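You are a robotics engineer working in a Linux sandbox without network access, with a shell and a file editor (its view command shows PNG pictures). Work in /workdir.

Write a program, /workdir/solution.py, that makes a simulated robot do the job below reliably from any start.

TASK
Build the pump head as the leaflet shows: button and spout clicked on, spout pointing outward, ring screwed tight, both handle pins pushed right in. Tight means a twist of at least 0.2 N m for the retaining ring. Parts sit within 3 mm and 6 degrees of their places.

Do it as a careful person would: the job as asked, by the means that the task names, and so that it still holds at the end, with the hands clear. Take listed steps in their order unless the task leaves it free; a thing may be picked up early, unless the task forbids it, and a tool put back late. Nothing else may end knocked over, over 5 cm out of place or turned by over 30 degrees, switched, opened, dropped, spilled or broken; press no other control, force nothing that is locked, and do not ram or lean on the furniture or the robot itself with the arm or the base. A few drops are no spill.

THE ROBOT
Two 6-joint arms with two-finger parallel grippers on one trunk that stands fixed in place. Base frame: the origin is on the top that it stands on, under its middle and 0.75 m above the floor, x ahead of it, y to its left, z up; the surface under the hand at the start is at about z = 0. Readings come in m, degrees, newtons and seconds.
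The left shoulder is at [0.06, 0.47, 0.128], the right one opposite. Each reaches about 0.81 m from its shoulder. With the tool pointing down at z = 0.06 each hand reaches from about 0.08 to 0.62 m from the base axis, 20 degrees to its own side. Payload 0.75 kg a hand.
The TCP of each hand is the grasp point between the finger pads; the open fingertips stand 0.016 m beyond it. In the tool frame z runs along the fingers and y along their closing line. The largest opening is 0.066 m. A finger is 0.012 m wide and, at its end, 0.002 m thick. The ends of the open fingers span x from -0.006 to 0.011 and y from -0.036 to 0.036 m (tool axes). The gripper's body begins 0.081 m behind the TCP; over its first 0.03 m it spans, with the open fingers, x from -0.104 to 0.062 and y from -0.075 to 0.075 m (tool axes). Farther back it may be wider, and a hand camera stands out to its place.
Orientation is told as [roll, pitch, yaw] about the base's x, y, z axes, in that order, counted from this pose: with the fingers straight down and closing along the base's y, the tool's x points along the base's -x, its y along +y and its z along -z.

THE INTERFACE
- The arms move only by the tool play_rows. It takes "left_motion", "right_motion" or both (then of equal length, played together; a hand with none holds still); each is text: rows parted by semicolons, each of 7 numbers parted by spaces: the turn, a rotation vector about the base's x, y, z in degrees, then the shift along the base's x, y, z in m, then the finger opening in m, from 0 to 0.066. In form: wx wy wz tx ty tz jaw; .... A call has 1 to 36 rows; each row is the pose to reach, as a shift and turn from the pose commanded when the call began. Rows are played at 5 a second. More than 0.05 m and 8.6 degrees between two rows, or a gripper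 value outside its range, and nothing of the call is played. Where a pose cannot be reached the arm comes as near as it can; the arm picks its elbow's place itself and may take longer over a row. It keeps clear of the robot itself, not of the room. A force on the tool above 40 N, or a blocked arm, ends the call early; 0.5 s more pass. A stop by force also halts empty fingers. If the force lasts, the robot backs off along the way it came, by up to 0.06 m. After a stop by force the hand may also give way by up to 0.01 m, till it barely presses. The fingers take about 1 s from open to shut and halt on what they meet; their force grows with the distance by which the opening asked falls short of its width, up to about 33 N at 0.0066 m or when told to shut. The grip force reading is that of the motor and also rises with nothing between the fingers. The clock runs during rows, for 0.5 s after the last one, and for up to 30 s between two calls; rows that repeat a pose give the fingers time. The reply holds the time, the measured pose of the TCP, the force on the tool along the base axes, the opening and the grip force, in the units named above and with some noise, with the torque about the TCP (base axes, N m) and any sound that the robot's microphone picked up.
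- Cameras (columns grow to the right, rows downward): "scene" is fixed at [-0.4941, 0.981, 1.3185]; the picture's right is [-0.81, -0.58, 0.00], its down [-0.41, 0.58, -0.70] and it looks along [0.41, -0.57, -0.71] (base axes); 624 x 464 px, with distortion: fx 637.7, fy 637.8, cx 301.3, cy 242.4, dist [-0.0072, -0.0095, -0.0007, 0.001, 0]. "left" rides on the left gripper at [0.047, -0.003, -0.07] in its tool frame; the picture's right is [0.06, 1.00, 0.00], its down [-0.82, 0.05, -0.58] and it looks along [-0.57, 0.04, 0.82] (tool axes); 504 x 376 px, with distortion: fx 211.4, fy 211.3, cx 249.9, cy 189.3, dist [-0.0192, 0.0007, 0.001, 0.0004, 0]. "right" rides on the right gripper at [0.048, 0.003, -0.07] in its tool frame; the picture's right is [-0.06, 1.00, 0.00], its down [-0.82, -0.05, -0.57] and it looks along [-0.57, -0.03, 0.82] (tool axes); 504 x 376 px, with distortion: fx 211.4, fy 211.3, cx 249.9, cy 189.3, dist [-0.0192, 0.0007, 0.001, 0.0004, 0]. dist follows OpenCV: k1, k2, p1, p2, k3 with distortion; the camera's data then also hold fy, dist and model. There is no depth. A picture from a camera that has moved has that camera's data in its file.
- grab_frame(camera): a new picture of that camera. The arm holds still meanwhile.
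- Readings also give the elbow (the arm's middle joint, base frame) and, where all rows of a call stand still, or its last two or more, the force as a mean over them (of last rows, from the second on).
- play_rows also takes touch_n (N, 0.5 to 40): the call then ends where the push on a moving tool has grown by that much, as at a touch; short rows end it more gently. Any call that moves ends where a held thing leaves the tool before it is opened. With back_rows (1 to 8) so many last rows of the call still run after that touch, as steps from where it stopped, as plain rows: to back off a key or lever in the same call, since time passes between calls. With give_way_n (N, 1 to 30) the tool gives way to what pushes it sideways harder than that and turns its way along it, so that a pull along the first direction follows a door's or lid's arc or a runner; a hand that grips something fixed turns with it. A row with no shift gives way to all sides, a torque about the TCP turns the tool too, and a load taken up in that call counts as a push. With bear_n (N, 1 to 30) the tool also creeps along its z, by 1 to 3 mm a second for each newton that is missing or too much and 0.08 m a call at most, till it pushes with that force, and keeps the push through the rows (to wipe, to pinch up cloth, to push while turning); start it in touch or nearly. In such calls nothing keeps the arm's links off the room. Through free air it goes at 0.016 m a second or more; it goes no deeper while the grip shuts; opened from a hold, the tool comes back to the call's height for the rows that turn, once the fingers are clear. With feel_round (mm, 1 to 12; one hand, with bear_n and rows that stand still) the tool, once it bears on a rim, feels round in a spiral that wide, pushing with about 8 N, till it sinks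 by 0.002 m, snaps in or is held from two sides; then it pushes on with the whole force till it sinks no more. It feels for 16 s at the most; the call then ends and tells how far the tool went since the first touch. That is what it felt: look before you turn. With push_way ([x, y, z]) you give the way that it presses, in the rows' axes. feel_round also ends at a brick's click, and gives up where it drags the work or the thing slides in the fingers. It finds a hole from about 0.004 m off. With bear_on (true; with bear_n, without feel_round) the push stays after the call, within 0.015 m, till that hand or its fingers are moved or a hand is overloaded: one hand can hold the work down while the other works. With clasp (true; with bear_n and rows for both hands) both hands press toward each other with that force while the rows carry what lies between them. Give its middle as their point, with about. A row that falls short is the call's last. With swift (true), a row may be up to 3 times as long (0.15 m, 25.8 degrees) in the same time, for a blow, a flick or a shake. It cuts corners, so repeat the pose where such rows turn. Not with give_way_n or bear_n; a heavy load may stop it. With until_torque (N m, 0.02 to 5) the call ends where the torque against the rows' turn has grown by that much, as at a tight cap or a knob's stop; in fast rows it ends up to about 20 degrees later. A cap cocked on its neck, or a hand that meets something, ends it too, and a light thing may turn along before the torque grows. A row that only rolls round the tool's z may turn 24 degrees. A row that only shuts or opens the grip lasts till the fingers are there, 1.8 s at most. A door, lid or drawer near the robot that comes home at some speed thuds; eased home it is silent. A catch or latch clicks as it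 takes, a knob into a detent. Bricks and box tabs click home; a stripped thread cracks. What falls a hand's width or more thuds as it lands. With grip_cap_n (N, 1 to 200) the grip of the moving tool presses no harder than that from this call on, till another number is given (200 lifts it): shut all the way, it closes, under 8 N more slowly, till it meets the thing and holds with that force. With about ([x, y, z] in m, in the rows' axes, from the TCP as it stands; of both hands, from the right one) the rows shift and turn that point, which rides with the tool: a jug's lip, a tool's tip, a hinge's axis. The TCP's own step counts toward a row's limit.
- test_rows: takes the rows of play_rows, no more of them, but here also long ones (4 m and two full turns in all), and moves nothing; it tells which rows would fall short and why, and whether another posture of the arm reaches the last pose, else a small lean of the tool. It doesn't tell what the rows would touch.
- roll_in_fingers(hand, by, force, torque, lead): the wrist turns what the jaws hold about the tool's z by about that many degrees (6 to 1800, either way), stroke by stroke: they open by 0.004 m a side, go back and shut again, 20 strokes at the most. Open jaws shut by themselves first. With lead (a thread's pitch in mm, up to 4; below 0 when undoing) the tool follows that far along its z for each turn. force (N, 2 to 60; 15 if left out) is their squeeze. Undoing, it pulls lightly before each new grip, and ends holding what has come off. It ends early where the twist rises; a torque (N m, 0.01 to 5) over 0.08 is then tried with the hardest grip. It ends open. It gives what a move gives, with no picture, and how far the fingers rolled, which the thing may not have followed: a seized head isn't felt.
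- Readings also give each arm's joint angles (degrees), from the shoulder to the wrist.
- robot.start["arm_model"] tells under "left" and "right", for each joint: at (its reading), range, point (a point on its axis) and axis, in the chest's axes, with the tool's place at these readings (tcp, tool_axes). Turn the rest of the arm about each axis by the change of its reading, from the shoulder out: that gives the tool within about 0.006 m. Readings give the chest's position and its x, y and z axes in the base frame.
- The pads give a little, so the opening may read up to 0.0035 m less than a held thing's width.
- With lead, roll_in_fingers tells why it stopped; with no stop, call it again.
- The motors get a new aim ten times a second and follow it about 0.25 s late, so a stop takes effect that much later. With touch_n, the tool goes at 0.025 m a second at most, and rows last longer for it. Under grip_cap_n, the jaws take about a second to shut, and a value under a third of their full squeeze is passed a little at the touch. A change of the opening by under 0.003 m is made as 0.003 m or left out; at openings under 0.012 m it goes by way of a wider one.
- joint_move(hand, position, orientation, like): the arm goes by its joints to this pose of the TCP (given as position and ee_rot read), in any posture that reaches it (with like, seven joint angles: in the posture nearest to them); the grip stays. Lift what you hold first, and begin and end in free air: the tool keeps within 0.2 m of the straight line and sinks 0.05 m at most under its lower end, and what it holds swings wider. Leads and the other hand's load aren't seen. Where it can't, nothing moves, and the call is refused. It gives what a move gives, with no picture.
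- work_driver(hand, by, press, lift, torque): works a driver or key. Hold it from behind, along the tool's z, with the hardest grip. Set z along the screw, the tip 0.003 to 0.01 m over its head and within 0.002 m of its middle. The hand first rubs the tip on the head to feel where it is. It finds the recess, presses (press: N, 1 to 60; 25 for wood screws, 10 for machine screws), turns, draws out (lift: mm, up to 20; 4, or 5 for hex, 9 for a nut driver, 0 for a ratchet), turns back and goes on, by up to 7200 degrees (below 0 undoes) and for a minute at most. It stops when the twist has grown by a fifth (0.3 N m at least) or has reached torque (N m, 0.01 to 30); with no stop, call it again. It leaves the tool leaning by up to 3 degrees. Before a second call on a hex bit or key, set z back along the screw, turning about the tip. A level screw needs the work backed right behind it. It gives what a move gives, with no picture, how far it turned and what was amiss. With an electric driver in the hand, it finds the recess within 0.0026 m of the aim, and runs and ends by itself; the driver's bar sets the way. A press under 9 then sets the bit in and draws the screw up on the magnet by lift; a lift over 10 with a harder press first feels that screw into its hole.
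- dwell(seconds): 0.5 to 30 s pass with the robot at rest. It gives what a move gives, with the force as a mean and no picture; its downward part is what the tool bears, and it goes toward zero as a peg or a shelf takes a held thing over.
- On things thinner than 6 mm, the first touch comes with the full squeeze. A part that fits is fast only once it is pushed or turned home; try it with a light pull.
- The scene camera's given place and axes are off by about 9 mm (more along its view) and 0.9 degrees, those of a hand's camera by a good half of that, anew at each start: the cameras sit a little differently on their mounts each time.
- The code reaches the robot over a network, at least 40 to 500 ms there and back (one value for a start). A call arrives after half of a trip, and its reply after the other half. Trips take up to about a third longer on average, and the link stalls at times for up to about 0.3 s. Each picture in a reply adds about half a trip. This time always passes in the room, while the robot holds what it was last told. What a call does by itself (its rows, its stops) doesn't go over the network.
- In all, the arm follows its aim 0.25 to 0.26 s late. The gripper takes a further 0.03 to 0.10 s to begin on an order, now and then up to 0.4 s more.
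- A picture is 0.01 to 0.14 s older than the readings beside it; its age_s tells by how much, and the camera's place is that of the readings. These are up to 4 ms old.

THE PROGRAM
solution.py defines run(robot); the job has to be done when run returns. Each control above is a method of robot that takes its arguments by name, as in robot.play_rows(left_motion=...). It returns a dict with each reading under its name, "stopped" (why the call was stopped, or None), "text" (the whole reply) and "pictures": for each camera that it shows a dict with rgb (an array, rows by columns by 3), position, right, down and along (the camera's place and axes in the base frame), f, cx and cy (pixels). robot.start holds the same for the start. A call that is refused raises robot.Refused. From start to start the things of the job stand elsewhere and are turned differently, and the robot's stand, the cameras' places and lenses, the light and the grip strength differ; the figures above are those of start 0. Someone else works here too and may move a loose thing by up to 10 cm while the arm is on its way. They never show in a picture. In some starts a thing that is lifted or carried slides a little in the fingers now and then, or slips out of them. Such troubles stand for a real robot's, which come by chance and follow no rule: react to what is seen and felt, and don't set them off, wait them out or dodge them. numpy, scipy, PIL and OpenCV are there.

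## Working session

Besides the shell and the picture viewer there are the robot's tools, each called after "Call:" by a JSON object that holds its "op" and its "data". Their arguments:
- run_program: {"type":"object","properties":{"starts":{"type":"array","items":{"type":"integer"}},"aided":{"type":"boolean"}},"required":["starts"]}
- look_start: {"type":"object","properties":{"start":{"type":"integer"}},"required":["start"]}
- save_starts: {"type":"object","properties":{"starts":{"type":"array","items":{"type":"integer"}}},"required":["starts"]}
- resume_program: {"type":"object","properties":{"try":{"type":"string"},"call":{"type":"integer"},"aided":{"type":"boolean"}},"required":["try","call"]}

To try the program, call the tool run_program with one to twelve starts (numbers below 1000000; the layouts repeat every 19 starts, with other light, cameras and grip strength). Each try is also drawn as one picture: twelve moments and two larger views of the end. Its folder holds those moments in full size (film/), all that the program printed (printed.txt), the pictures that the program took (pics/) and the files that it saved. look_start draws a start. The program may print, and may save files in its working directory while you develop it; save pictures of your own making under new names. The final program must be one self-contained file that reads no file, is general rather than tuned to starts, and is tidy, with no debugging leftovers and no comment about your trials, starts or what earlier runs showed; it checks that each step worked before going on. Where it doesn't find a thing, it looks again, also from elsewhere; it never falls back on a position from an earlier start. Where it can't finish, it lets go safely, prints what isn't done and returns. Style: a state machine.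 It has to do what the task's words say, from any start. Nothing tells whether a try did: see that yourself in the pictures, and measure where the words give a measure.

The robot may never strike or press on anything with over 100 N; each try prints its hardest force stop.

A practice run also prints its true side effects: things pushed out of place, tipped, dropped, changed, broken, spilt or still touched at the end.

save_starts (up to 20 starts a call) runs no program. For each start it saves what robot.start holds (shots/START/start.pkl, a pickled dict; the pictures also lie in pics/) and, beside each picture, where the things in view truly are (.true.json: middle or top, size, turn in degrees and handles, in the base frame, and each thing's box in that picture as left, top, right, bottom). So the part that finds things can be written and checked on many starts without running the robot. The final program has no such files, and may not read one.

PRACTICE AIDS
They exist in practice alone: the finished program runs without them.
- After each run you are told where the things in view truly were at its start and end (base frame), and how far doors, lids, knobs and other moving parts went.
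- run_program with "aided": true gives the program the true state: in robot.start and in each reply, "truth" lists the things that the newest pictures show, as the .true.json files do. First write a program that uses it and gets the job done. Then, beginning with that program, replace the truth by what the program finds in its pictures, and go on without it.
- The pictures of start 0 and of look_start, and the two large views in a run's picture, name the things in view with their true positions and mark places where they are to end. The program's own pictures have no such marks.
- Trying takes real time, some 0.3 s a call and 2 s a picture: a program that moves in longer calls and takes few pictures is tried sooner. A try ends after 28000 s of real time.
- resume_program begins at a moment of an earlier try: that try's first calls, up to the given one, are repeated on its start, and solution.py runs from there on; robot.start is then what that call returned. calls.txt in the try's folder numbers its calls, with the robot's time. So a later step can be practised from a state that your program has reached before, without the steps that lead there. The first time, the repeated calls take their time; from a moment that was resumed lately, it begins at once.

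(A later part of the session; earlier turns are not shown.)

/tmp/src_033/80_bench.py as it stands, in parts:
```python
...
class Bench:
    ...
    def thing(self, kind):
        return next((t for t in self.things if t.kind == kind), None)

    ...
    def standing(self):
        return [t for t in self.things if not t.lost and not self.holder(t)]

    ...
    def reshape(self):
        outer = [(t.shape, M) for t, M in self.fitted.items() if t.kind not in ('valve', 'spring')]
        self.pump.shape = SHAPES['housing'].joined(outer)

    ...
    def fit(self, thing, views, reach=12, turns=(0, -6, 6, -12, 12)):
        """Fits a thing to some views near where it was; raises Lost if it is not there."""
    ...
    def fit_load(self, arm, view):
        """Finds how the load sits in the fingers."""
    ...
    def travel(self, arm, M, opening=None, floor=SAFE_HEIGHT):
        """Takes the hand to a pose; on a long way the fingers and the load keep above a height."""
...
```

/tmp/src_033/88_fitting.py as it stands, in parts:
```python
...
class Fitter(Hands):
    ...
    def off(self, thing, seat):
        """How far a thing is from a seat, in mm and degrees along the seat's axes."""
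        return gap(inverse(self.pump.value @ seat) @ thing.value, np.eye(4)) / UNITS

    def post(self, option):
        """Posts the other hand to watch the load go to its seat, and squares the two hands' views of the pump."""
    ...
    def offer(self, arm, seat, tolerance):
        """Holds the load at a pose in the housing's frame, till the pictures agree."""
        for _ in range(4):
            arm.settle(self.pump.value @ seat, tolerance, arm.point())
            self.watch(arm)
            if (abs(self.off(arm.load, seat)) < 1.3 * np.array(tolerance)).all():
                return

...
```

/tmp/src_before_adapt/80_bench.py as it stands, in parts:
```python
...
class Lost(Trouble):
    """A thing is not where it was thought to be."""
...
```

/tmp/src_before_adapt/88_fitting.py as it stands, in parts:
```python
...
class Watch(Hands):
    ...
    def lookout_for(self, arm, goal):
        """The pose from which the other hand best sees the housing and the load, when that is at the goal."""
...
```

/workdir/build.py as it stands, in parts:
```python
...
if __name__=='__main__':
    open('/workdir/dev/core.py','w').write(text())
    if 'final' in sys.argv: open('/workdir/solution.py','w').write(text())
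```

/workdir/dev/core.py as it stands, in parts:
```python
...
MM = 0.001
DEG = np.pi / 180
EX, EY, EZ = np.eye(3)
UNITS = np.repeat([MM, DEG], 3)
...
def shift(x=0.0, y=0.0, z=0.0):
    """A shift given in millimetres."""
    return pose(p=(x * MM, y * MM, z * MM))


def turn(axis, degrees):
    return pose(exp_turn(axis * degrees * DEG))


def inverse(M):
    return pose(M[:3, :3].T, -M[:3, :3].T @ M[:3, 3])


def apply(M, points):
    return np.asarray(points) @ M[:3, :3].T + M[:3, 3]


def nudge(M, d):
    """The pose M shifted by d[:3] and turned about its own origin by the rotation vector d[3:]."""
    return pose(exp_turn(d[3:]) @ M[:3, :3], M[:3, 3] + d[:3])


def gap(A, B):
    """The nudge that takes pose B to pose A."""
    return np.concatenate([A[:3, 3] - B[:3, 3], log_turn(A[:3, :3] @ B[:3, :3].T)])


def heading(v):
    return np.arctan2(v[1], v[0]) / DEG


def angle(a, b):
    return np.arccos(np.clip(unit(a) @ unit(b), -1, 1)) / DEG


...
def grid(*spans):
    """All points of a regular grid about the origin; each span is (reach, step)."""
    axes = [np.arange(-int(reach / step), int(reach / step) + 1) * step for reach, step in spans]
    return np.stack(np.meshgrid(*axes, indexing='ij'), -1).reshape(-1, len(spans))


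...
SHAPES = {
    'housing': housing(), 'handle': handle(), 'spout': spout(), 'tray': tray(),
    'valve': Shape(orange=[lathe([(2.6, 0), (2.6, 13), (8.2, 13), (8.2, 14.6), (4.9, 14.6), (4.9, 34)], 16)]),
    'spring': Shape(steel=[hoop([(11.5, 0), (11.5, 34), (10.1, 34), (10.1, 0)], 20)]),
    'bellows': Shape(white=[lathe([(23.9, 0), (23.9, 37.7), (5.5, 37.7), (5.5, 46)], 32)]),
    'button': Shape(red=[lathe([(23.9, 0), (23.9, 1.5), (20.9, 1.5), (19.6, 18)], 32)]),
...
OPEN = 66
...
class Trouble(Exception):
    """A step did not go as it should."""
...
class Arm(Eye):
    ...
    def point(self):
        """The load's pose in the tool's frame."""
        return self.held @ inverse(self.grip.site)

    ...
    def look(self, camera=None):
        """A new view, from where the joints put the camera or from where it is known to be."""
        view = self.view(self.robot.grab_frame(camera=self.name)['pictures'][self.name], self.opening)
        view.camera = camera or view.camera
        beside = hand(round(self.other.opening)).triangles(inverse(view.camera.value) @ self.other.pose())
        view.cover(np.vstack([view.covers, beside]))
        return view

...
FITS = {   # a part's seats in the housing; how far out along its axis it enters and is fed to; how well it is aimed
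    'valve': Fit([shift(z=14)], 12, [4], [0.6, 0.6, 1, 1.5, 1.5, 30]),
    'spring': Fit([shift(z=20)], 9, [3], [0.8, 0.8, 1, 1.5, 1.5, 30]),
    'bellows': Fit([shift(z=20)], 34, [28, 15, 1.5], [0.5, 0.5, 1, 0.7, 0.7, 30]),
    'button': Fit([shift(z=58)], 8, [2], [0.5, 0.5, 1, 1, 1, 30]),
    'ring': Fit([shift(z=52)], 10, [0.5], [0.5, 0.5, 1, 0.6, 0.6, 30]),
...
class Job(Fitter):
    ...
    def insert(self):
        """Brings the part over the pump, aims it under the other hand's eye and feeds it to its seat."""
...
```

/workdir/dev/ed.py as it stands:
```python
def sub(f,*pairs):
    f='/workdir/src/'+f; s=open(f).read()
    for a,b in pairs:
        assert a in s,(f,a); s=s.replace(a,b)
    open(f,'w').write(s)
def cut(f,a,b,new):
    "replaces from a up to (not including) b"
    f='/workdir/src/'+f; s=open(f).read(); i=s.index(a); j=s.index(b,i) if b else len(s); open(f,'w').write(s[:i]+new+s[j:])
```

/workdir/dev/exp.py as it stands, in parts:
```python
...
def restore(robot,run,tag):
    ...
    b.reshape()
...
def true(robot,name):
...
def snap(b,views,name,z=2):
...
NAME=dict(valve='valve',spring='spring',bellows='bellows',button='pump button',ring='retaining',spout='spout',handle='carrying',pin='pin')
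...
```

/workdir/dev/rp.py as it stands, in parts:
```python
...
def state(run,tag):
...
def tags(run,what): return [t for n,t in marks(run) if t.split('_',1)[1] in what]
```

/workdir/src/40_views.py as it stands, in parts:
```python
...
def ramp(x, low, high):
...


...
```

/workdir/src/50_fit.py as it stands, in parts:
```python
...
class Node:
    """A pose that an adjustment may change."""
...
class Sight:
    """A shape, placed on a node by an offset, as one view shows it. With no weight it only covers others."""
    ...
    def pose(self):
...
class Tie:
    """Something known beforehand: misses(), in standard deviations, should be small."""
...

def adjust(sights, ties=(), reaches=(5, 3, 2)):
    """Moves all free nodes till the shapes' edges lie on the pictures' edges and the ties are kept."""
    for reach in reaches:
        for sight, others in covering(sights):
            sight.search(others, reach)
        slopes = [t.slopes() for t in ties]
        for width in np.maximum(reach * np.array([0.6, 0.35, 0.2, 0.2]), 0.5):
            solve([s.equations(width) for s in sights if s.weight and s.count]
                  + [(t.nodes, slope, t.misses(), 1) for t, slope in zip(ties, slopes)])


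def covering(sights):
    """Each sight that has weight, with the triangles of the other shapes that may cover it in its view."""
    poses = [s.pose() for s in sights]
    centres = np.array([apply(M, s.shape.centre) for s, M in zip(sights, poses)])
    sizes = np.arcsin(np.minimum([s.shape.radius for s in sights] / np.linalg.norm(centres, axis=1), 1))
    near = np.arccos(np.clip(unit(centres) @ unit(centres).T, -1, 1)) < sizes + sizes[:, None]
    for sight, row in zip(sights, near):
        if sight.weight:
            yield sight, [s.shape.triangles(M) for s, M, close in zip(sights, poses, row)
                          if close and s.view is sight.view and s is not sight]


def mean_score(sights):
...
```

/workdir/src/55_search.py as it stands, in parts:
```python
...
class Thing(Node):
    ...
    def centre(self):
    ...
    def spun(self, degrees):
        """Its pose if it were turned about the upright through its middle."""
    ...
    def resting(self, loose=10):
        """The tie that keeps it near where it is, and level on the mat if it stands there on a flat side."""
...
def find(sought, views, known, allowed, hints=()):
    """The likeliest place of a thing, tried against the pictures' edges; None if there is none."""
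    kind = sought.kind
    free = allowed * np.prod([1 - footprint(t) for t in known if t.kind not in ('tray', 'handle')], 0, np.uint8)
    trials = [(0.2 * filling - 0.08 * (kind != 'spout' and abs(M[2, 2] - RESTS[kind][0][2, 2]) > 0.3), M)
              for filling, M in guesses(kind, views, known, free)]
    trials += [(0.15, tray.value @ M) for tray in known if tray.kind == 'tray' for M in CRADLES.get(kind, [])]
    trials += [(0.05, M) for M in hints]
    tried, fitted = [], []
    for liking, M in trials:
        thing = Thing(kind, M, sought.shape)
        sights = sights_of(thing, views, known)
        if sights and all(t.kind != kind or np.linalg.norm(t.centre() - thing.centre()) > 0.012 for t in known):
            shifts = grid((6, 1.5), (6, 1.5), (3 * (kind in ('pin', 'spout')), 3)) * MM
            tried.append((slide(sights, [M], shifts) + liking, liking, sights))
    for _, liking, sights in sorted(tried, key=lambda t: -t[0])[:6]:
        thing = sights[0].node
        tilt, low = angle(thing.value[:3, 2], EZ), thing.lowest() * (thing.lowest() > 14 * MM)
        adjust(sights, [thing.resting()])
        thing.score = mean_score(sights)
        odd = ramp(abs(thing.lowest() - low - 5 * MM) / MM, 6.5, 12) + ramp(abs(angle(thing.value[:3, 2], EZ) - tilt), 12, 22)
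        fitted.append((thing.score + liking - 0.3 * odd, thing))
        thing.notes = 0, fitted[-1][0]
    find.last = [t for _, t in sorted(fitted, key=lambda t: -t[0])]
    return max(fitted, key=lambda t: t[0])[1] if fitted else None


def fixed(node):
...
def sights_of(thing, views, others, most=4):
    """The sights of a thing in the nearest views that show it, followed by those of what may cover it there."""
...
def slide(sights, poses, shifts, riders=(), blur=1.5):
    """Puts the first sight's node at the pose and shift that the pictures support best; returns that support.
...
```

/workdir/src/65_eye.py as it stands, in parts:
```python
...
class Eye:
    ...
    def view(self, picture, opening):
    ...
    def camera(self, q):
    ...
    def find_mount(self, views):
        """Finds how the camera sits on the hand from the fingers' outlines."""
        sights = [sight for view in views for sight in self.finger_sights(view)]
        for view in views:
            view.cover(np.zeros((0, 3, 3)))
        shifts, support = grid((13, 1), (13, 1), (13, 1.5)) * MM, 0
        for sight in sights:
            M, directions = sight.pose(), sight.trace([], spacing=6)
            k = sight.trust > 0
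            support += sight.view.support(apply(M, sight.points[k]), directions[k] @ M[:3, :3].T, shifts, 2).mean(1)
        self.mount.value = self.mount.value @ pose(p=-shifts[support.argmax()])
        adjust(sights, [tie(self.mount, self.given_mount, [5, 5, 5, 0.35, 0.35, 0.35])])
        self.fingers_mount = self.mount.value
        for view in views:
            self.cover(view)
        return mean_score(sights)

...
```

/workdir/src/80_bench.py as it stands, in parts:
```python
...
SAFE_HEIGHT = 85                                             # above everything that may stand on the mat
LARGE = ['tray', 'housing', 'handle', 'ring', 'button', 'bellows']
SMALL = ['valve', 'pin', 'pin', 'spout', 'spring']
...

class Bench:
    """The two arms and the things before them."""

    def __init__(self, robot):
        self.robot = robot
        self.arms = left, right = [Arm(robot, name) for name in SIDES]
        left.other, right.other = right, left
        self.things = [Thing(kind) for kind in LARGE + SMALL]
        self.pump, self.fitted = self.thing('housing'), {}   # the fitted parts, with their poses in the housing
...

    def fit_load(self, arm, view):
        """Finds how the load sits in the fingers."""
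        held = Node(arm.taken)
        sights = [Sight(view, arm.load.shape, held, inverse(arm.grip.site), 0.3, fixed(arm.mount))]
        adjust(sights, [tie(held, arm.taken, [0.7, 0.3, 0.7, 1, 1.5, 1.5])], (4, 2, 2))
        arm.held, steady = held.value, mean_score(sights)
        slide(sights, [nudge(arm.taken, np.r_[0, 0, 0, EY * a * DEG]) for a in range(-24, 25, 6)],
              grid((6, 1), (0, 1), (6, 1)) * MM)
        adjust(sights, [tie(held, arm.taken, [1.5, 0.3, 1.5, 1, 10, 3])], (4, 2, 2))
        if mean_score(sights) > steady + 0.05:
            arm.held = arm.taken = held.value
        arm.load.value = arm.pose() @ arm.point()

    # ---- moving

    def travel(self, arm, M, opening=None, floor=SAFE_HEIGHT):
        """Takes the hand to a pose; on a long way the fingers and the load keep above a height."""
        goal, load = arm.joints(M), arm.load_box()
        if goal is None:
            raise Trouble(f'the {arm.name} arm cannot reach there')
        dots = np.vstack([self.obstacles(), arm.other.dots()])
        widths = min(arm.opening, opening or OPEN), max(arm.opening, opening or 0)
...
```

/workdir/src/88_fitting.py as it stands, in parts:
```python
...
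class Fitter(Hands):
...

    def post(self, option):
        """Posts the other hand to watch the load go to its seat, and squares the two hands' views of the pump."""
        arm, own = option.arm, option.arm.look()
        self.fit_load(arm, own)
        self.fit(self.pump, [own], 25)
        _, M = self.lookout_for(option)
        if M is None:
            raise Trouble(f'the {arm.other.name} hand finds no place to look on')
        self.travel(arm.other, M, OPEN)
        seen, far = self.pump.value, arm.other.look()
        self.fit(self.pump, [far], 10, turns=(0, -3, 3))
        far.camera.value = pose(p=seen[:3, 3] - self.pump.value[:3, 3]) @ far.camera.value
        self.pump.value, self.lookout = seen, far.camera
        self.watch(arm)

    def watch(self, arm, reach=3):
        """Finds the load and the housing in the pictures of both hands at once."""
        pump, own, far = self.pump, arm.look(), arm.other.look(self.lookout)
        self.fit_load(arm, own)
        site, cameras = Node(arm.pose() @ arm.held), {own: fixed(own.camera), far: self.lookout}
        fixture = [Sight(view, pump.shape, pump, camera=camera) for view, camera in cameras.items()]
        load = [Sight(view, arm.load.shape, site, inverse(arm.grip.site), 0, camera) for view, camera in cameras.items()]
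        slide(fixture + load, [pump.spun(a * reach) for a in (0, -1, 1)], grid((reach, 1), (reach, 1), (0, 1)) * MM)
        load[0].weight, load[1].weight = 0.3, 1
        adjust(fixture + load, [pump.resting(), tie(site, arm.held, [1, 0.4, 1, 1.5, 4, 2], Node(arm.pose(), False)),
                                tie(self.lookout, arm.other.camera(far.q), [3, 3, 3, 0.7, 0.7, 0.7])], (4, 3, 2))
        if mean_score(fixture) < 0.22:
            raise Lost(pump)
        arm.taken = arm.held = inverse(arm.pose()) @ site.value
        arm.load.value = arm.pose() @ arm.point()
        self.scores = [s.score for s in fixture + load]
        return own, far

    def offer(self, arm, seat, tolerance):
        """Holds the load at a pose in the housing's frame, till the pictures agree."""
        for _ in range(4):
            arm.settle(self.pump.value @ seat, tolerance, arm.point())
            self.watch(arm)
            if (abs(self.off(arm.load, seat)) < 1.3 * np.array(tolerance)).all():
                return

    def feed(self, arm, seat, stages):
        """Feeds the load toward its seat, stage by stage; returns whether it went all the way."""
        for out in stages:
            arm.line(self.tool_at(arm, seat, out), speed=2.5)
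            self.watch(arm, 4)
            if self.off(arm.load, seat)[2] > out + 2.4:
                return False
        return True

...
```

```bash
cd /workdir; cat > /tmp/e.py <<'E'
import sys; sys.path.insert(0,'/workdir/dev')
from ed import *
sub('50_fit.py',('''def covering(sights):''','''def improve(sights, ties, search, margin, judges=None):
    """Adjusts anew after a search; keeps the outcome only if the judging sights score better by a margin."""
    nodes = {node: node.value for sight in sights for node in (sight.node, sight.camera)}
    scores, score = [(sight.score, sight.count) for sight in sights], mean_score(judges or sights)
    search()
    adjust(sights, ties)
    GAIN.append(mean_score(judges or sights) - score)
    if mean_score(judges or sights) > score + margin:
        return True
    for node, node.value in nodes.items():
        pass
    for sight, (sight.score, sight.count) in zip(sights, scores):
        pass
    return False

GAIN = []


def covering(sights):'''),("def adjust(sights, ties=(), reaches=(5, 3, 2)):","def adjust(sights, ties=(), reaches=(4, 2, 2)):"))
sub('55_search.py',("adjust(sights, [thing.resting()])","adjust(sights, [thing.resting()], (5, 3, 2))"))
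sub('65_eye.py',("[5, 5, 5, 0.35, 0.35, 0.35])])","[5, 5, 5, 0.35, 0.35, 0.35])], (5, 3, 2))"))
cut('80_bench.py','    def fit_load(','    # ---- moving','''    def fit_load(self, arm, view):
        """Finds how the load sits in the fingers, from the hand's own picture."""
        load = LoadFit(arm, view, [view])
        sights = load.sights + [Sight(view, t.shape, fixed(t), weight=0) for t in self.standing() if t is self.pump]
        view.camera.free = False
        adjust(sights, [load.tie(SNUG)])
        load.take_over(improve(sights, [load.tie(SLIPPED)], lambda: load.search(sights), 0.1))

''')
sub('80_bench.py',('''class Bench:''','''class LoadFit:
    """The load of a hand, as its own camera and maybe others show it."""

    def __init__(self, arm, own, views):
        self.arm, self.camera = arm, own.camera
        self.site = Node(self.tool() @ arm.held)
        self.sights = [Sight(view, arm.load.shape, self.site, inverse(arm.grip.site), most=MOST) for view in views]

    def tool(self):
        return self.camera.value @ inverse(self.arm.mount.value)

    def held(self):
        return inverse(self.tool()) @ self.site.value

    def tie(self, sigma):
        return Tie([self.site, self.camera], lambda: gap(self.held(), self.arm.taken) / (UNITS * sigma))

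    def search(self, sights):
        """Tries the ways in which the load may have turned and slid between the pads."""
        tool = self.tool()
        poses = [tool @ nudge(self.arm.taken, np.r_[0, 0, 0, EY * a * DEG]) for a in range(-24, 25, 4)]
        slide(self.sights + [s for s in sights if s.node is not self.site], poses,
              grid((6, 1), (0, 1), (6, 1)) * MM @ tool[:3, :3].T)

    def take_over(self, slipped):
        arm = self.arm
        arm.held = self.held()
        arm.taken = arm.held if slipped else arm.taken
        arm.load.value = arm.pose() @ arm.point()


class Bench:'''),
("LARGE = [","""SNUG = [0.8, 0.25, 1.2, 0.8, 0.8, 1.5]                       # how well a load's place in the fingers is known
SLIPPED = [3, 0.25, 3, 1, 10, 3]
MOST = 100                                                   # pixels; a longer outline tells no more than this
LARGE = ["""))
cut('88_fitting.py','    def post(','    def offer(','''    def post(self, option):
        """Posts the other hand to watch the load go to its seat."""
        arm, own = option.arm, option.arm.look()
        if sights_of(self.pump, [own], []):
            self.fit(self.pump, [own], 25)
        _, M = self.lookout_for(option)
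        if M is None:
            raise Trouble(f'the {arm.other.name} hand finds no place to look on')
        self.travel(arm.other, M, OPEN)
        self.lookout = None
        self.watch(arm)

    def watch(self, arm, drift=0.5):
        """Finds the load and the pump in the pictures of both hands at once, as the working arm's joints have them.

        The arm's reckoning may have drifted by some millimetres since the last time."""
        own, far = arm.look(), arm.other.look(self.lookout)
        pump, reckoned, load = self.pump, own.camera.value, LoadFit(arm, own, [own, far])
        mouth = apply(self.option.seat, FITS[self.part.kind].entry * MM * EZ)

        def nearness(points, contour):
            return 1 + 5 * ramp(np.linalg.norm(points - mouth, axis=1) / MM, 25, 8)

        fixture = [Sight(view, pump.shape, pump, choose=nearness, most=2 * MOST) for view in (far, own)]
        sights = fixture + load.sights
        if self.lookout:
            ties = [tie(pump, pump.value, [3, 3, 0.1, 0.05, 0.05, 2])]
        else:
            before, drift = pump.value, 6
            self.fit(pump, [far], 25, turns=range(-6, 7, 2))
            far.camera.value = pose(p=before[:3, 3] - pump.value[:3, 3]) @ far.camera.value
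            pump.value = pose(pump.value[:3, :3], before[:3, 3])
            ties = [pump.resting(), tie(far.camera, far.camera.value, [5, 5, 5, 0.7, 0.7, 0.7])]
            slide([load.sights[1], fixture[1]], [load.site.value], grid(*[(9, 1)] * 3) * MM, [own.camera])
        ties.append(tie(own.camera, reckoned, np.repeat([drift, 0.1 + drift / 10], 3)))
        adjust(sights, ties + [load.tie(SNUG)])
        improve(sights, ties + [load.tie(SNUG)], lambda: slide(
            sights, [pump.spun(a) for a in range(-6, 7, 2)], grid((8, 1), (8, 1), (0, 1)) * MM), 0.03, fixture)
        slipped = improve(sights, ties + [load.tie(SLIPPED)], lambda: load.search(sights), 0.07, load.sights)
        if mean_score(fixture) < 0.22:
            raise Lost(pump)
        load.take_over(slipped)
        for node in (pump, far.camera, own.camera):
            node.value = reckoned @ inverse(own.camera.value) @ node.value
        self.lookout = fixed(far.camera)
        self.scores = [s.score for s in sights]
        return own, far

''')
sub('88_fitting.py',("self.watch(arm, 4)","self.watch(arm)"))
E
python3 /tmp/e.py; python3 build.py; cat > dev/w1.py <<'E'
"Dev only: replays the watches of recorded inserts and compares with the truth."
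from rp import *
from multiprocessing import Pool
def errors(job,arm):
    k=job.part.kind; T=true(job.robot,NAME[k]); H=true(job.robot,'housing')
    if not T or not H: return None
    P=job.pump.value; h=apply(P,SHAPES['housing'].centre); est=arm.load.centre()-h
    t=min(T,key=lambda t:np.linalg.norm(np.array(t[0])-H[0][0]-est))
    Rt=turn(EZ,H[0][1]-90)[:3,:3]
    e=(P[:3,:3].T@est-Rt.T@(np.array(t[0])-H[0][0]))/MM
    return e,angle(arm.load.value[:3,2],P[:3,2]),t[2],(heading(P[:3,0])-H[0][1]+90+180)%360-180
def one(a):
    run,t=a; job,it=state(run,t); arm=job.option.arm; out=[]; last=None; count=0
    if not arm.load: return out
    if RESET: arm.taken=arm.held=nudge(arm.grip.held,gap(arm.taken,arm.grip.held)*[1,0,1,0,0,0]*(abs(gap(arm.taken,arm.grip.held)[4])<1.5*DEG))
    for t_ in job.fitted:
        if t_.kind=='ring' and job.part.kind!='ring': job.fitted[t_]=shift(z=46.5); job.reshape()
    job.lookout=None
    for n,a in it:
        try:
            if last is None:
                own=arm.look()
                if sights_of(job.pump,[own],[]): job.fit(job.pump,[own],25)
            elif a is arm.other and last==(n-1,arm):
                GAIN.clear(); t0=time.time(); vs=job.watch(arm,1.5 if count==1 else 0.5); count+=1; e=errors(job,arm)
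                out.append((run[-7:],n,job.part.kind,job.off(arm.load,job.option.seat)[2],e,np.array(job.scores),np.array(GAIN[-2:]),gap(arm.held,arm.grip.held)/UNITS,time.time()-t0))
                if n in PIC: snap(job,vs,f'/workdir/v/w{n}')
                if count>=MAXN: break
        except Trouble as e: out.append((run,n,str(e))); break
        last=n,a
    return out
RESET=True; MAXN=int(os.environ.get('N',5)); PIC=[int(x) for x in os.environ.get('PIC','').split()]
if __name__=='__main__':
    kinds=[a for a in sys.argv[1:] if a in NAME] or list(NAME); runs=[a for a in sys.argv[1:] if '_start' in a]
    jobs=[(r,t) for r in runs for t in tags(r,['insert']) if restore(None,r,t).part.kind in kinds]
    with Pool(2) as p:
        for out in p.imap(one,jobs):
            for o in out:
                if len(o)==3: print(*o)
                elif o[4] is None: print(*o[:3])
                else: print('%s %d %-7s out %5.1f err %s tilt %4.1f/%d yaw %4.1f sc %s gain %s held %s'%(*o[:4],o[4][0].round(1),*o[4][1:],(o[5]*100).astype(int),(o[6]*100).astype(int),o[7][[0,2,4]].round(1)))
E
cd dev; export OMP_NUM_THREADS=1 OPENBLAS_NUM_THREADS=1; time N=6 python3 w1.py 033_start10 033_start0 033_start2 2>&1 | cut -c1-150 | grep -v "^$" | head -150
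```

```text
start10 69 valve   out  74.5 err [ 0.2 -0.5 -0.5] tilt  0.5/1 yaw -0.2 sc [47 49 48 62] gain [0 0] held [ 1.2  1.3 -0.1]
start10 72 valve   out  19.5 err [ 1.1 -1.   0.5] tilt  0.2/1 yaw -0.3 sc [47 48 46 62] gain [0 1] held [ 0.9  0.6 -0.1]
start10 76 valve   out  13.7 err [ 0.7 -1.5 -0.4] tilt  0.6/1 yaw -0.3 sc [47 48 42 65] gain [ 0 -2] held [ 0.8  0.9 -0.1]
start10 79 valve   out   4.2 err [ 1.1 -0.8  0.1] tilt  1.2/1 yaw -0.3 sc [46 43 43 23] gain [0 5] held [1.  0.7 0. ]
start10 105 spring  out  74.4 err [ 1.  -0.6  0.3] tilt  5.0/7 yaw -0.5 sc [40 45 52 29] gain [0 8] held [ 1.7  0.2 -2.2]
start10 108 spring  out  18.4 err [ 0.3 -1.3 -0.6] tilt  5.5/8 yaw -0.1 sc [42 49 58 62] gain [0 0] held [ 1.7  0.2 -2.2]
start10 111 spring  out  13.3 err [ 0.8 -1.7 -0.8] tilt  5.5/8 yaw -0.1 sc [43 47 56 62] gain [ 0 -3] held [ 1.7  0.3 -2.2]
start10 114 spring  out   9.1 err [ 0.7 -0.5  0.1] tilt  5.9/8 yaw -0.1 sc [42 46 54 57] gain [ 0 -6] held [ 1.7  0.2 -2.2]
start10 120 spring  out  13.1 err [ 0.9 -0.7 -1. ] tilt  6.0/8 yaw -0.0 sc [40 48 56 70] gain [0 0] held [ 1.6  0.4 -2.1]
start10 123 spring  out   6.6 err [ 0.4 -1.1 -0.5] tilt  5.8/8 yaw -0.1 sc [41 47 50 61] gain [ 0 -5] held [ 1.7  0.2 -2.2]
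start10 152 bellows out  71.1 err [ 1.4 -0.   0.1] tilt  0.5/1 yaw -0.4 sc [45 42 65 42] gain [0 0] held [0.5 0.3 0.4]
start10 155 bellows out  42.8 err [ 1.3 -0.1  0.8] tilt  0.6/0 yaw -0.5 sc [44 46 66 55] gain [0 0] held [0.4 0.3 0.5]
start10 159 bellows out  36.3 err [ 1.  -0.2  0.3] tilt  0.6/0 yaw -0.4 sc [43 47 64 60] gain [0 1] held [0.4 0.5 0.5]
start10 162 bellows out  28.5 err [ 0.3 -0.8  0.5] tilt  0.7/0 yaw -0.6 sc [43 48 50 56] gain [0 2] held [0.2 0.7 0.2]
start10 165 bellows out  15.3 err [0.4 0.7 0.3] tilt  0.3/0 yaw -0.7 sc [43 44 49 65] gain [0 3] held [0.3 0.8 0.2]
start10 168 bellows out   3.0 err [ 1.1 -0.5  0. ] tilt  1.3/3 yaw -0.5 sc [43 44 36 65] gain [19  4] held [-0.3  0.4 -0.3]
start10 188 bellows out  71.5 err [ 1.4 -0.6  0.5] tilt  0.8/1 yaw  0.0 sc [45 45 65 46] gain [0 8] held [ 0.5  0.1 -2.6]
start10 191 bellows out  42.4 err [ 1.  -0.   0.4] tilt  0.4/0 yaw  0.1 sc [43 49 68 56] gain [0 0] held [ 0.5  0.2 -2.6]
start10 199 bellows out  37.1 err [ 1.3 -1.   0.1] tilt  0.4/0 yaw  0.1 sc [43 48 68 60] gain [0 0] held [ 0.5  0.4 -2.6]
start10 202 bellows out  28.0 err [ 1.9 -0.5 -0. ] tilt  0.8/0 yaw -0.0 sc [43 47 58 55] gain [0 0] held [ 0.5  0.4 -2.7]
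start10 205 bellows out  15.7 err [ 1.7 -0.9 -0.3] tilt  0.7/0 yaw  0.1 sc [42 47 53 65] gain [0 0] held [ 0.4  0.5 -2.7]
start10 208 bellows out   1.0 err [ 1.4 -0.7 -0. ] tilt  0.7/1 yaw  0.1 sc [41 45 45 64] gain [0 1] held [ 0.4  0.5 -2.7]
start10 235 button  out  35.1 err [ 0.4 -0.8  0.1] tilt  0.3/0 yaw  0.3 sc [48 49 51 51] gain [0 1] held [-0.3 -1.   0.1]
start10 238 button  out  15.5 err [ 0.3 -0.   0.5] tilt  0.7/1 yaw  0.2 sc [47 47 53 59] gain [0 2] held [-0.3 -1.2  0.2]
start10 241 button  out  10.8 err [ 0.5 -0.3 -0.2] tilt  0.9/1 yaw  0.2 sc [47 46 49 52] gain [0 3] held [-0.2 -0.9  0.1]
start10 244 button  out   1.1 err [-0.2 -0.5 -1.9] tilt  5.1/1 yaw  0.3 sc [47 47 58 42] gain [0 7] held [-1.4  0.1  6.2]
start10 274 ring    out  42.3 err [ 0.3  0.2 -1.2] tilt  0.6/1 yaw  0.4 sc [56 47 73 37] gain [0 1] held [-0.1 -0.2  0.1]
start10 277 ring    out  17.0 err [ 0.4 -0.4 -1.5] tilt  0.8/1 yaw  0.2 sc [55 55 76 57] gain [0 1] held [-0.1 -0.1  0.1]
start10 283 ring    out  12.6 err [-0.7  0.4 -0.9] tilt  0.3/0 yaw  0.2 sc [55 56 75 56] gain [0 2] held [-0.  -0.3  0.1]
start10 287 ring    out  11.9 err [-0.1 -0.4 -0.6] tilt  1.0/1 yaw  0.2 sc [54 55 75 59] gain [0 1] held [-0.  -0.3  0.1]
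start10 290 ring    out  -0.9 err [ 0.2  0.3 -1.4] tilt  1.3/0 yaw -0.6 sc [52 47 68 60] gain [0 3] held [-0.2  0.1  0. ]
start10 399 spout   out  72.7 err [0.4 0.6 0.3] tilt  0.5/1 yaw  0.1 sc [55 49 51 53] gain [0 1] held [-0.3 -0.1  0.3]
start10 402 spout   out  19.4 err [ 0.7  0.2 -0.5] tilt  0.7/1 yaw  0.6 sc [54 46 50 65] gain [-13   0] held [-0.4  0.2 -0. ]
start10 411 spout   out  13.8 err [-0.1  0.9 -1.2] tilt  1.1/1 yaw  0.4 sc [49 40 47 63] gain [-1  0] held [-0.3  0.5 -0.1]
start10 419 spout   out  14.1 err [-0.3  0.3 -0.7] tilt  0.9/0 yaw  0.7 sc [45 43 48 61] gain [0 0] held [-0.5  0.6 -0.1]
start10 422 spout   out   5.8 err [-0.2 -1.7 -1.1] tilt  1.0/0 yaw  2.4 sc [33 36 48 55] gain [1 1] held [-0.5  0.8 -0.2]
start10 474 handle  out  63.9 err [-0.3 -0.1 -1. ] tilt  3.2/3 yaw -0.6 sc [42 42 48 60] gain [0 0] held [-0.5 -0.2  0.1]
start10 477 handle  out  25.3 err [-1.4 -1.1  0.1] tilt  2.2/2 yaw -0.6 sc [46 40 50 52] gain [0 0] held [-0.5  0.   0.2]
start10 481 handle  out  21.5 err [-1.2 -1.  -1. ] tilt  2.8/3 yaw -0.6 sc [42 40 51 52] gain [0 0] held [-0.5  0.2  0.3]
start10 484 handle  out  16.0 err [-1.7 -0.2 -1.1] tilt  2.8/3 yaw -0.5 sc [41 41 52 48] gain [0 2] held [-0.5 -0.1 -0.2]
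start10 487 handle  out  10.4 err [-0.9 -0.9 -2.7] tilt  3.7/6 yaw -0.9 sc [40 38 40 27] gain [ 0 -5] held [-0.4 -0.1  0.1]
start10 491 handle  out  22.9 err [-0.6 -1.2 -0.8] tilt  1.1/2 yaw -0.8 sc [39 39 48 48] gain [ 0 19] held [-0.6 -0.1 -4.8]
start10 554 pin     out  35.6 err [ 1.3  2.6 -2. ] tilt 93.4/90 yaw -0.3 sc [51 51 38 36] gain [0 6] held [-0.1 -0.4 -0. ]
start10 557 pin     out  31.2 err [ 0.9  0.9 -0.5] tilt 92.4/90 yaw -0.5 sc [45 41 53 50] gain [-3 15] held [ 2.3 -2.1 -0.8]
start10 568 pin     out  27.0 err [ 1.1  0.3 -1.8] tilt 92.5/90 yaw -1.2 sc [35 38 50 42] gain [0 2] held [ 2.2 -1.5 -0.8]
start10 577 pin     out  25.9 err [ 1.3  0.9 -1.7] tilt 92.7/90 yaw -0.9 sc [33 36 45 42] gain [0 4] held [ 2.  -1.5 -0.8]
start10 580 pin     out  24.2 err [ 2.7  0.5 -1.7] tilt 92.5/90 yaw  0.2 sc [35 30 44 42] gain [16  0] held [ 2.2 -1.8 -0.8]
start10 586 pin     out  25.8 err [ 3.9  0.4 -1. ] tilt 88.7/86 yaw  0.8 sc [33 35 48 37] gain [-1  5] held [ 2.3 -2.  -0.7]
_start0 66 valve   out  78.1 err [-1.  -0.9 -1.9] tilt  0.7/1 yaw -0.9 sc [43 39 55 28] gain [0 5] held [-1.1 -0.7  0.2]
_start0 69 valve   out  22.5 err [-1.2 -0.5 -0.5] tilt  0.2/1 yaw -0.8 sc [44 40 61 47] gain [0 8] held [-0.8 -2.4  1.3]
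_start0 73 valve   out  16.0 err [-0.4 -0.8 -1. ] tilt  0.6/2 yaw -0.9 sc [41 38 59 59] gain [0 2] held [-0.9 -2.5  1.1]
_start0 83 valve   out  16.7 err [-1.4 -1.1 -1.3] tilt  1.0/2 yaw -0.8 sc [30 40 60 52] gain [0 0] held [-1.  -2.3  1.2]
_start0 86 valve   out   5.0 err [ 0.5 -1.4 -0.1] tilt  6.1/3 yaw -0.8 sc [29 37 60 41] gain [ 0 15] held [-0.7 -2.8 -2.8]
_start0 112 spring  out  72.6 err [-2.3 -0.1  0.6] tilt  0.4/0 yaw -1.0 sc [42 35 59 37] gain [0 0] held [-0.6  0.3 -0.1]
_start0 115 spring  out  17.9 err [-2.1  0.4  0.9] tilt  0.7/1 yaw -1.3 sc [46 33 58 51] gain [0 1] held [-0.6 -0.  -0.2]
_start0 119 spring  out  11.7 err [-2.  -0.2 -0.3] tilt  2.0/2 yaw -1.5 sc [43 32 59 48] gain [0 5] held [-0.7  0.5 -0.3]
_start0 122 spring  out   2.9 err [-2.2 -0.2  0.9] tilt  2.3/2 yaw -1.7 sc [41 30 52 48] gain [0 3] held [-0.7  0.6 -0. ]
_start0 150 bellows out  75.0 err [-1.2 -0.1 -0. ] tilt  0.9/0 yaw -1.1 sc [42 52 66 49] gain [0 0] held [-0.2  0.8 -0.1]
_start0 153 bellows out  40.6 err [-1.4 -0.3 -0.4] tilt  0.5/1 yaw -1.1 sc [41 50 67 70] gain [0 0] held [-0.2  0.6 -0. ]
_start0 159 bellows out  35.6 err [-1.6  0.3 -0.4] tilt  0.3/0 yaw -0.9 sc [39 51 61 74] gain [0 0] held [-0.3  1.1  0.1]
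_start0 162 bellows out  28.0 err [-1.7  0.  -1. ] tilt  0.1/0 yaw -0.9 sc [38 46 65 67] gain [0 0] held [-0.3  0.9  0.1]
_start0 165 bellows out  12.9 err [-0.8 -0.3 -1.1] tilt  0.6/0 yaw -0.9 sc [38 50 66 66] gain [0 0] held [-0.2  0.9 -0. ]
_start0 168 bellows out   0.6 err [-1.1  0.5 -0.5] tilt  1.4/1 yaw -0.9 sc [39 45 69 62] gain [0 1] held [-0.2  0.8 -0.1]
_start0 197 button  out  32.8 err [-0.5  2.  -0.2] tilt  0.4/0 yaw -0.7 sc [37 45 45 46] gain [0 3] held [-0.1  0.5 -0.1]
_start0 200 button  out  15.5 err [-0.4  1.4 -0.6] tilt  4.2/4 yaw -0.8 sc [38 46 40 49] gain [0 0] held [-0.   0.8 -0. ]
_start0 205 button  out  10.2 err [ 0.3  0.5 -0.9] tilt  4.2/4 yaw -0.8 sc [37 45 39 48] gain [0 4] held [-0.1  0.9 -0.1]
_start0 208 button  out   9.3 err [ 0.   0.7 -0.8] tilt  6.5/6 yaw -0.8 sc [35 42 36 44] gain [0 1] held [-0.   1.  -0.1]
_start0 211 button  out   9.7 err [ 0.1  1.4 -1.4] tilt  6.4/6 yaw -0.8 sc [37 43 39 45] gain [0 0] held [-0.   0.9 -0.1]
_start0 214 button  out   2.9 err [-0.6  0.9 -1.2] tilt  7.4/7 yaw -0.8 sc [38 42 37 45] gain [0 2] held [-0.1  1.  -0.1]
_start0 245 ring    out  42.8 err [-1.   0.7 -0.7] tilt  1.3/1 yaw -0.5 sc [44 41 58 51] gain [0 0] held [ 0.4  0.2 -0.1]
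_start0 248 ring    out  17.0 err [-0.3  0.5 -1.5] tilt  0.7/1 yaw -0.3 sc [42 40 59 62] gain [0 0] held [ 0.4  0.3 -0.1]
_start0 255 ring    out  11.4 err [-1.4  0.3 -2.1] tilt  0.8/1 yaw  0.4 sc [33 42 60 58] gain [0 0] held [ 0.3  0.4 -0.1]
_start0 258 ring    out  -1.3 err [-1.2  0.8 -1.8] tilt  0.1/0 yaw  0.2 sc [36 48 58 66] gain [8 0] held [ 0.4  0.6 -0.1]
_start0 413 spout   out  74.5 err [ 0.4 -0.4  1. ] tilt  0.3/0 yaw -1.4 sc [49 43 54 42] gain [0 0] held [0.7 0.4 0.1]
_start0 416 spout   out  19.2 err [ 0.1 -0.5  1.6] tilt  0.3/1 yaw -1.3 sc [47 48 44 39] gain [0 1] held [ 0.6  0.3 -0.2]
_start0 425 spout   out  13.9 err [-0.2 -1.1  1.7] tilt  1.6/2 yaw -1.3 sc [43 47 41 33] gain [0 2] held [0.7 0.3 0.1]
_start0 428 spout   out  14.3 err [ 0.3 -0.7  1. ] tilt  1.7/2 yaw -1.3 sc [43 46 41 35] gain [0 0] held [0.7 0.3 0. ]
_start0 431 spout   out  14.4 err [-0.5 -0.8  1.4] tilt  1.3/2 yaw -1.3 sc [45 47 43 34] gain [0 1] held [0.7 0.3 0. ]
_start0 440 spout   out  13.4 err [-0.2 -1.   1.2] tilt  1.7/2 yaw -1.4 sc [42 45 40 38] gain [0 0] held [ 0.7  0.2 -0. ]
_start0 472 handle  out  61.4 err [ 0.6 -0.1  0.3] tilt  0.6/1 yaw -0.4 sc [41 45 37 38] gain [0 0] held [-0.3  0.9 -0.1]
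_start0 475 handle  out  20.6 err [ 0.1 -0.3 -0.4] tilt  1.6/2 yaw -0.3 sc [45 39 36 53] gain [0 1] held [-0.2  1.3 -0.4]
_start0 481 handle  out  17.5 err [-0.2 -0.3 -0.5] tilt  1.5/2 yaw -0.7 sc [44 39 38 52] gain [0 1] held [-0.1  1.5 -0.4]
_start0 484 handle  out  12.1 err [-0.4 -0.6 -1. ] tilt  1.6/4 yaw -0.8 sc [40 35 38 32] gain [ 0 -2] held [-0.2  0.3  0.1]
_start0 487 handle  out   5.3 err [-0.2 -0.1 -0.8] tilt  1.7/1 yaw -0.9 sc [39 40 44 45] gain [ 0 -7] held [0.  0.6 0.3]
_start0 490 handle  out  -0.3 err [ 0.  -0.2 -0.7] tilt  1.2/1 yaw -0.8 sc [36 45 45 45] gain [ 0 -5] held [0.  0.7 0.2]
_start0 518 pin     out  34.7 err [ 1.4 -1.2  0.6] tilt 89.1/86 yaw -1.3 sc [45 28 53 43] gain [ 8 23] held [-2.1  0.8 -1.2]
_start0 521 pin     out  31.6 err [ 0.9 -0.4  0.5] tilt 87.9/84 yaw -1.3 sc [45 31 60 26] gain [2 4] held [-2.2  0.8 -1.2]
_start0 527 pin     out  26.2 err [0.  0.6 0.1] tilt 87.9/84 yaw -1.1 sc [43 39 59 39] gain [0 1] held [-2.2  0.8 -1.1]
_start0 533 pin     out  27.9 err [-0.6  0.3  0.5] tilt 87.4/84 yaw -1.0 sc [42 36 58 29] gain [0 5] held [-2.3  1.  -1.2]
_start0 539 pin     out  26.2 err [-0.5  0.2  0.4] tilt 87.1/84 yaw -0.9 sc [43 37 55 31] gain [0 1] held [-2.3  1.  -1.2]
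_start0 552 pin     out  36.0 err [ 1.3 -2.   0.1] tilt 88.0/85 yaw -1.3 sc [44 34 46 24] gain [ 9 12] held [-2.1  0.9 -0.2]
_start0 555 pin     out  34.6 err [ 0.2 -1.1  0.3] tilt 86.2/83 yaw -1.2 sc [44 39 56 29] gain [0 3] held [-2.3  1.  -0.2]
_start0 560 pin     out  30.6 err [-0.2  0.1 -0.2] tilt 86.2/83 yaw -0.8 sc [41 39 58 32] gain [0 2] held [-2.4  1.2 -0.2]
_start0 570 pin     out  30.8 err [0.3 0.2 0.7] tilt 87.3/84 yaw -1.0 sc [42 34 56  0] gain [0 0] held [-2.2  0.8 -0.3]
_start0 573 pin     out  24.7 err [-0.8 -0.   0.4] tilt 87.9/85 yaw -1.1 sc [44 33 56 15] gain [0 5] held [-2.3  0.9 -0.2]
_start0 576 pin     out  22.2 err [-0.8 -0.2  0.8] tilt 88.7/86 yaw -0.8 sc [43 30 53 32] gain [17  4] held [-2.3  1.  -0.2]
_start2 69 valve   out  73.5 err [-1.4  0.4 -0.5] tilt  0.2/0 yaw  0.7 sc [46 55 41 52] gain [0 1] held [-0.4  1.5 -0.2]
_start2 72 valve   out  19.9 err [-0.5  0.4 -0.1] tilt  0.7/1 yaw  0.7 sc [41 55 53 48] gain [0 3] held [-0.3  1.1 -0. ]
_start2 76 valve   out  15.2 err [-1.1  1.   0.2] tilt  0.6/0 yaw  0.6 sc [41 52 51 56] gain [0 1] held [-0.4  1.1 -0.1]
_start2 79 valve   out   5.4 err [-0.3  0.1  0.4] tilt  0.6/0 yaw  0.7 sc [42 53 50 60] gain [0 6] held [-0.6  1.2 -0.1]
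_start2 106 spring  out  70.8 err [-1.3 -0.6 -0.3] tilt  1.6/2 yaw  1.0 sc [40 46 44 39] gain [0 0] held [-0.  -0.  -0.1]
_start2 109 spring  out  17.3 err [-1.2 -0.1 -0.7] tilt  0.5/1 yaw  1.0 sc [45 47 41 65] gain [0 3] held [-0.   0.1  0.2]
_start2 113 spring  out  11.6 err [-0.6  0.  -0.4] tilt  1.3/1 yaw  1.0 sc [45 51 45 67] gain [0 4] held [-0.   0.2  0.1]
_start2 128 spring  out  73.2 err [-0.8 -0.1 -0.1] tilt  9.8/10 yaw  0.8 sc [48 48 44 33] gain [0 0] held [-0.   0.2 -0. ]
_start2 131 spring  out  16.2 err [-1.6 -0.5 -0.8] tilt  3.4/4 yaw  0.9 sc [46 51 45 60] gain [0 1] held [-0.1  0.3 -0.2]
_start2 135 spring  out  13.5 err [-1.3 -0.5 -0.7] tilt  9.0/10 yaw  0.9 sc [46 50 45 55] gain [0 4] held [-0.1  0.5 -0.2]
_start2 138 spring  out   6.4 err [-1.7 -0.5 -1.9] tilt  9.8/10 yaw  0.8 sc [45 49 47 59] gain [ 0 -3] held [ 0.2  0.8 -0. ]
_start2 164 bellows out  72.6 err [ 0.1 -0.1  0.6] tilt  0.7/1 yaw  0.3 sc [50 47 63 65] gain [0 0] held [-0.8  0.9  0. ]
_start2 167 bellows out  40.6 err [-0.6  0.5 -0.4] tilt  0.2/0 yaw  0.4 sc [47 45 69 71] gain [0 0] held [-0.8  1.  -0. ]
_start2 173 bellows out  36.5 err [-0.7 -0.  -0.5] tilt  0.1/0 yaw  0.4 sc [47 43 69 75] gain [0 0] held [-0.9  1.  -0. ]
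_start2 176 bellows out  28.6 err [-0.6 -0.5 -0.4] tilt  0.5/0 yaw  0.4 sc [46 46 58 70] gain [ 0 -1] held [-0.9  1.1 -0.1]
_start2 179 bellows out  15.0 err [-0.7 -0.1  0. ] tilt  0.5/0 yaw  0.5 sc [46 45 61 73] gain [0 0] held [-0.8  1.   0. ]
_start2 182 bellows out   0.2 err [ 0.1 -0.2 -0.8] tilt  0.2/0 yaw  0.6 sc [46 42 55 60] gain [0 3] held [-0.8  1.  -0.1]
_start2 209 button  out  34.3 err [-1.4 -0.6  0.3] tilt  1.4/1 yaw  0.9 sc [46 50 49 56] gain [0 2] held [-1.  -0.4  0. ]
_start2 212 button  out  15.7 err [-1.4  0.1 -0.3] tilt  1.8/1 yaw  0.9 sc [47 47 51 59] gain [0 2] held [-1.  -0.5  0.1]
_start2 217 button  out  10.6 err [-1.3  0.3 -0.4] tilt  1.7/1 yaw  1.0 sc [47 50 51 56] gain [0 0] held [-1.1 -0.4  0.1]
_start2 220 button  out   1.5 err [-1.4 -0.6 -0.5] tilt  1.8/1 yaw  0.9 sc [47 47 50 52] gain [ 0 -2] held [-1.1 -0.4  0.1]
_start2 252 ring    out  40.8 err [-0.9 -0.1 -0.7] tilt  1.1/2 yaw  0.9 sc [51 41 49 52] gain [0 0] held [-0.  -0.2 -0.1]
_start2 255 ring    out  17.3 err [-1.5 -0.  -1.2] tilt  0.5/1 yaw  1.0 sc [51 43 53 65] gain [0 0] held [-0.2 -0.1 -0. ]
_start2 261 ring    out  11.4 err [-0.7 -0.1 -1.1] tilt  0.2/0 yaw  0.9 sc [43 44 54 64] gain [0 0] held [-0.1  0.1 -0.1]
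_start2 264 ring    out  11.3 err [-1.3  0.6 -1.2] tilt  0.9/0 yaw  1.1 sc [44 44 51 63] gain [0 0] held [-0.2  0.1 -0.1]
_start2 267 ring    out  -0.9 err [ 0.1  0.2 -1.4] tilt  0.2/0 yaw  1.1 sc [47 39 52 73] gain [0 1] held [ 0.   0.2 -0. ]
_start2 461 spout   out  75.2 err [-0.9  1.8 -0.2] tilt  3.2/2 yaw -0.2 sc [48 37 28 54] gain [-1  5] held [ 0.  -0.7  0. ]
_start2 464 spout   out  24.9 err [-0.8  1.3 -0. ] tilt  1.9/1 yaw -0.2 sc [46 30 31 49] gain [0 7] held [ 0.5 -1.7 -1.1]
_start2 469 spout   out  20.2 err [-1.7  1.2  0.6] tilt  2.6/2 yaw -0.1 sc [46 30 32 51] gain [0 1] held [ 0.2 -2.4 -1.1]
033_start2 478 the housing is not where it was
_start2 527 spout   out  79.4 err [170.9  29.1   1.2] tilt  9.2/10 yaw 178.7 sc [42 21 18 48] gain [0 0] held [-0.  -0.4 -0.1]
_start2 530 spout   out  25.5 err [168.   37.2   1.4] tilt 15.9/17 yaw 178.9 sc [43 16 16 52] gain [0 1] held [-0.1 -0.3  0. ]
_start2 533 spout   out  19.9 err [171.2  36.5   1.8] tilt 15.9/17 yaw 178.6 sc [42 18 15 47] gain [-1  2] held [-0.1 -0.3 -0. ]
_start2 539 spout   out  20.0 err [174.1  25.    1.8] tilt 15.9/17 yaw 178.2 sc [43 18 15 46] gain [-3  3] held [-0.2 -0.1 -0. ]
_start2 542 spout   out  18.7 err [174.2  17.8   1.5] tilt 16.1/17 yaw 178.3 sc [43 14 13 49] gain [1 1] held [-0.2 -0.  -0. ]
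_start2 547 spout   out  18.9 err [175.7  16.1   0.8] tilt 15.9/17 yaw 178.4 sc [41 15 14 52] gain [0 0] held [-0.2 -0.1 -0. ]
real	0m39.698s
user	1m11.977s
sys	0m3.394s
```

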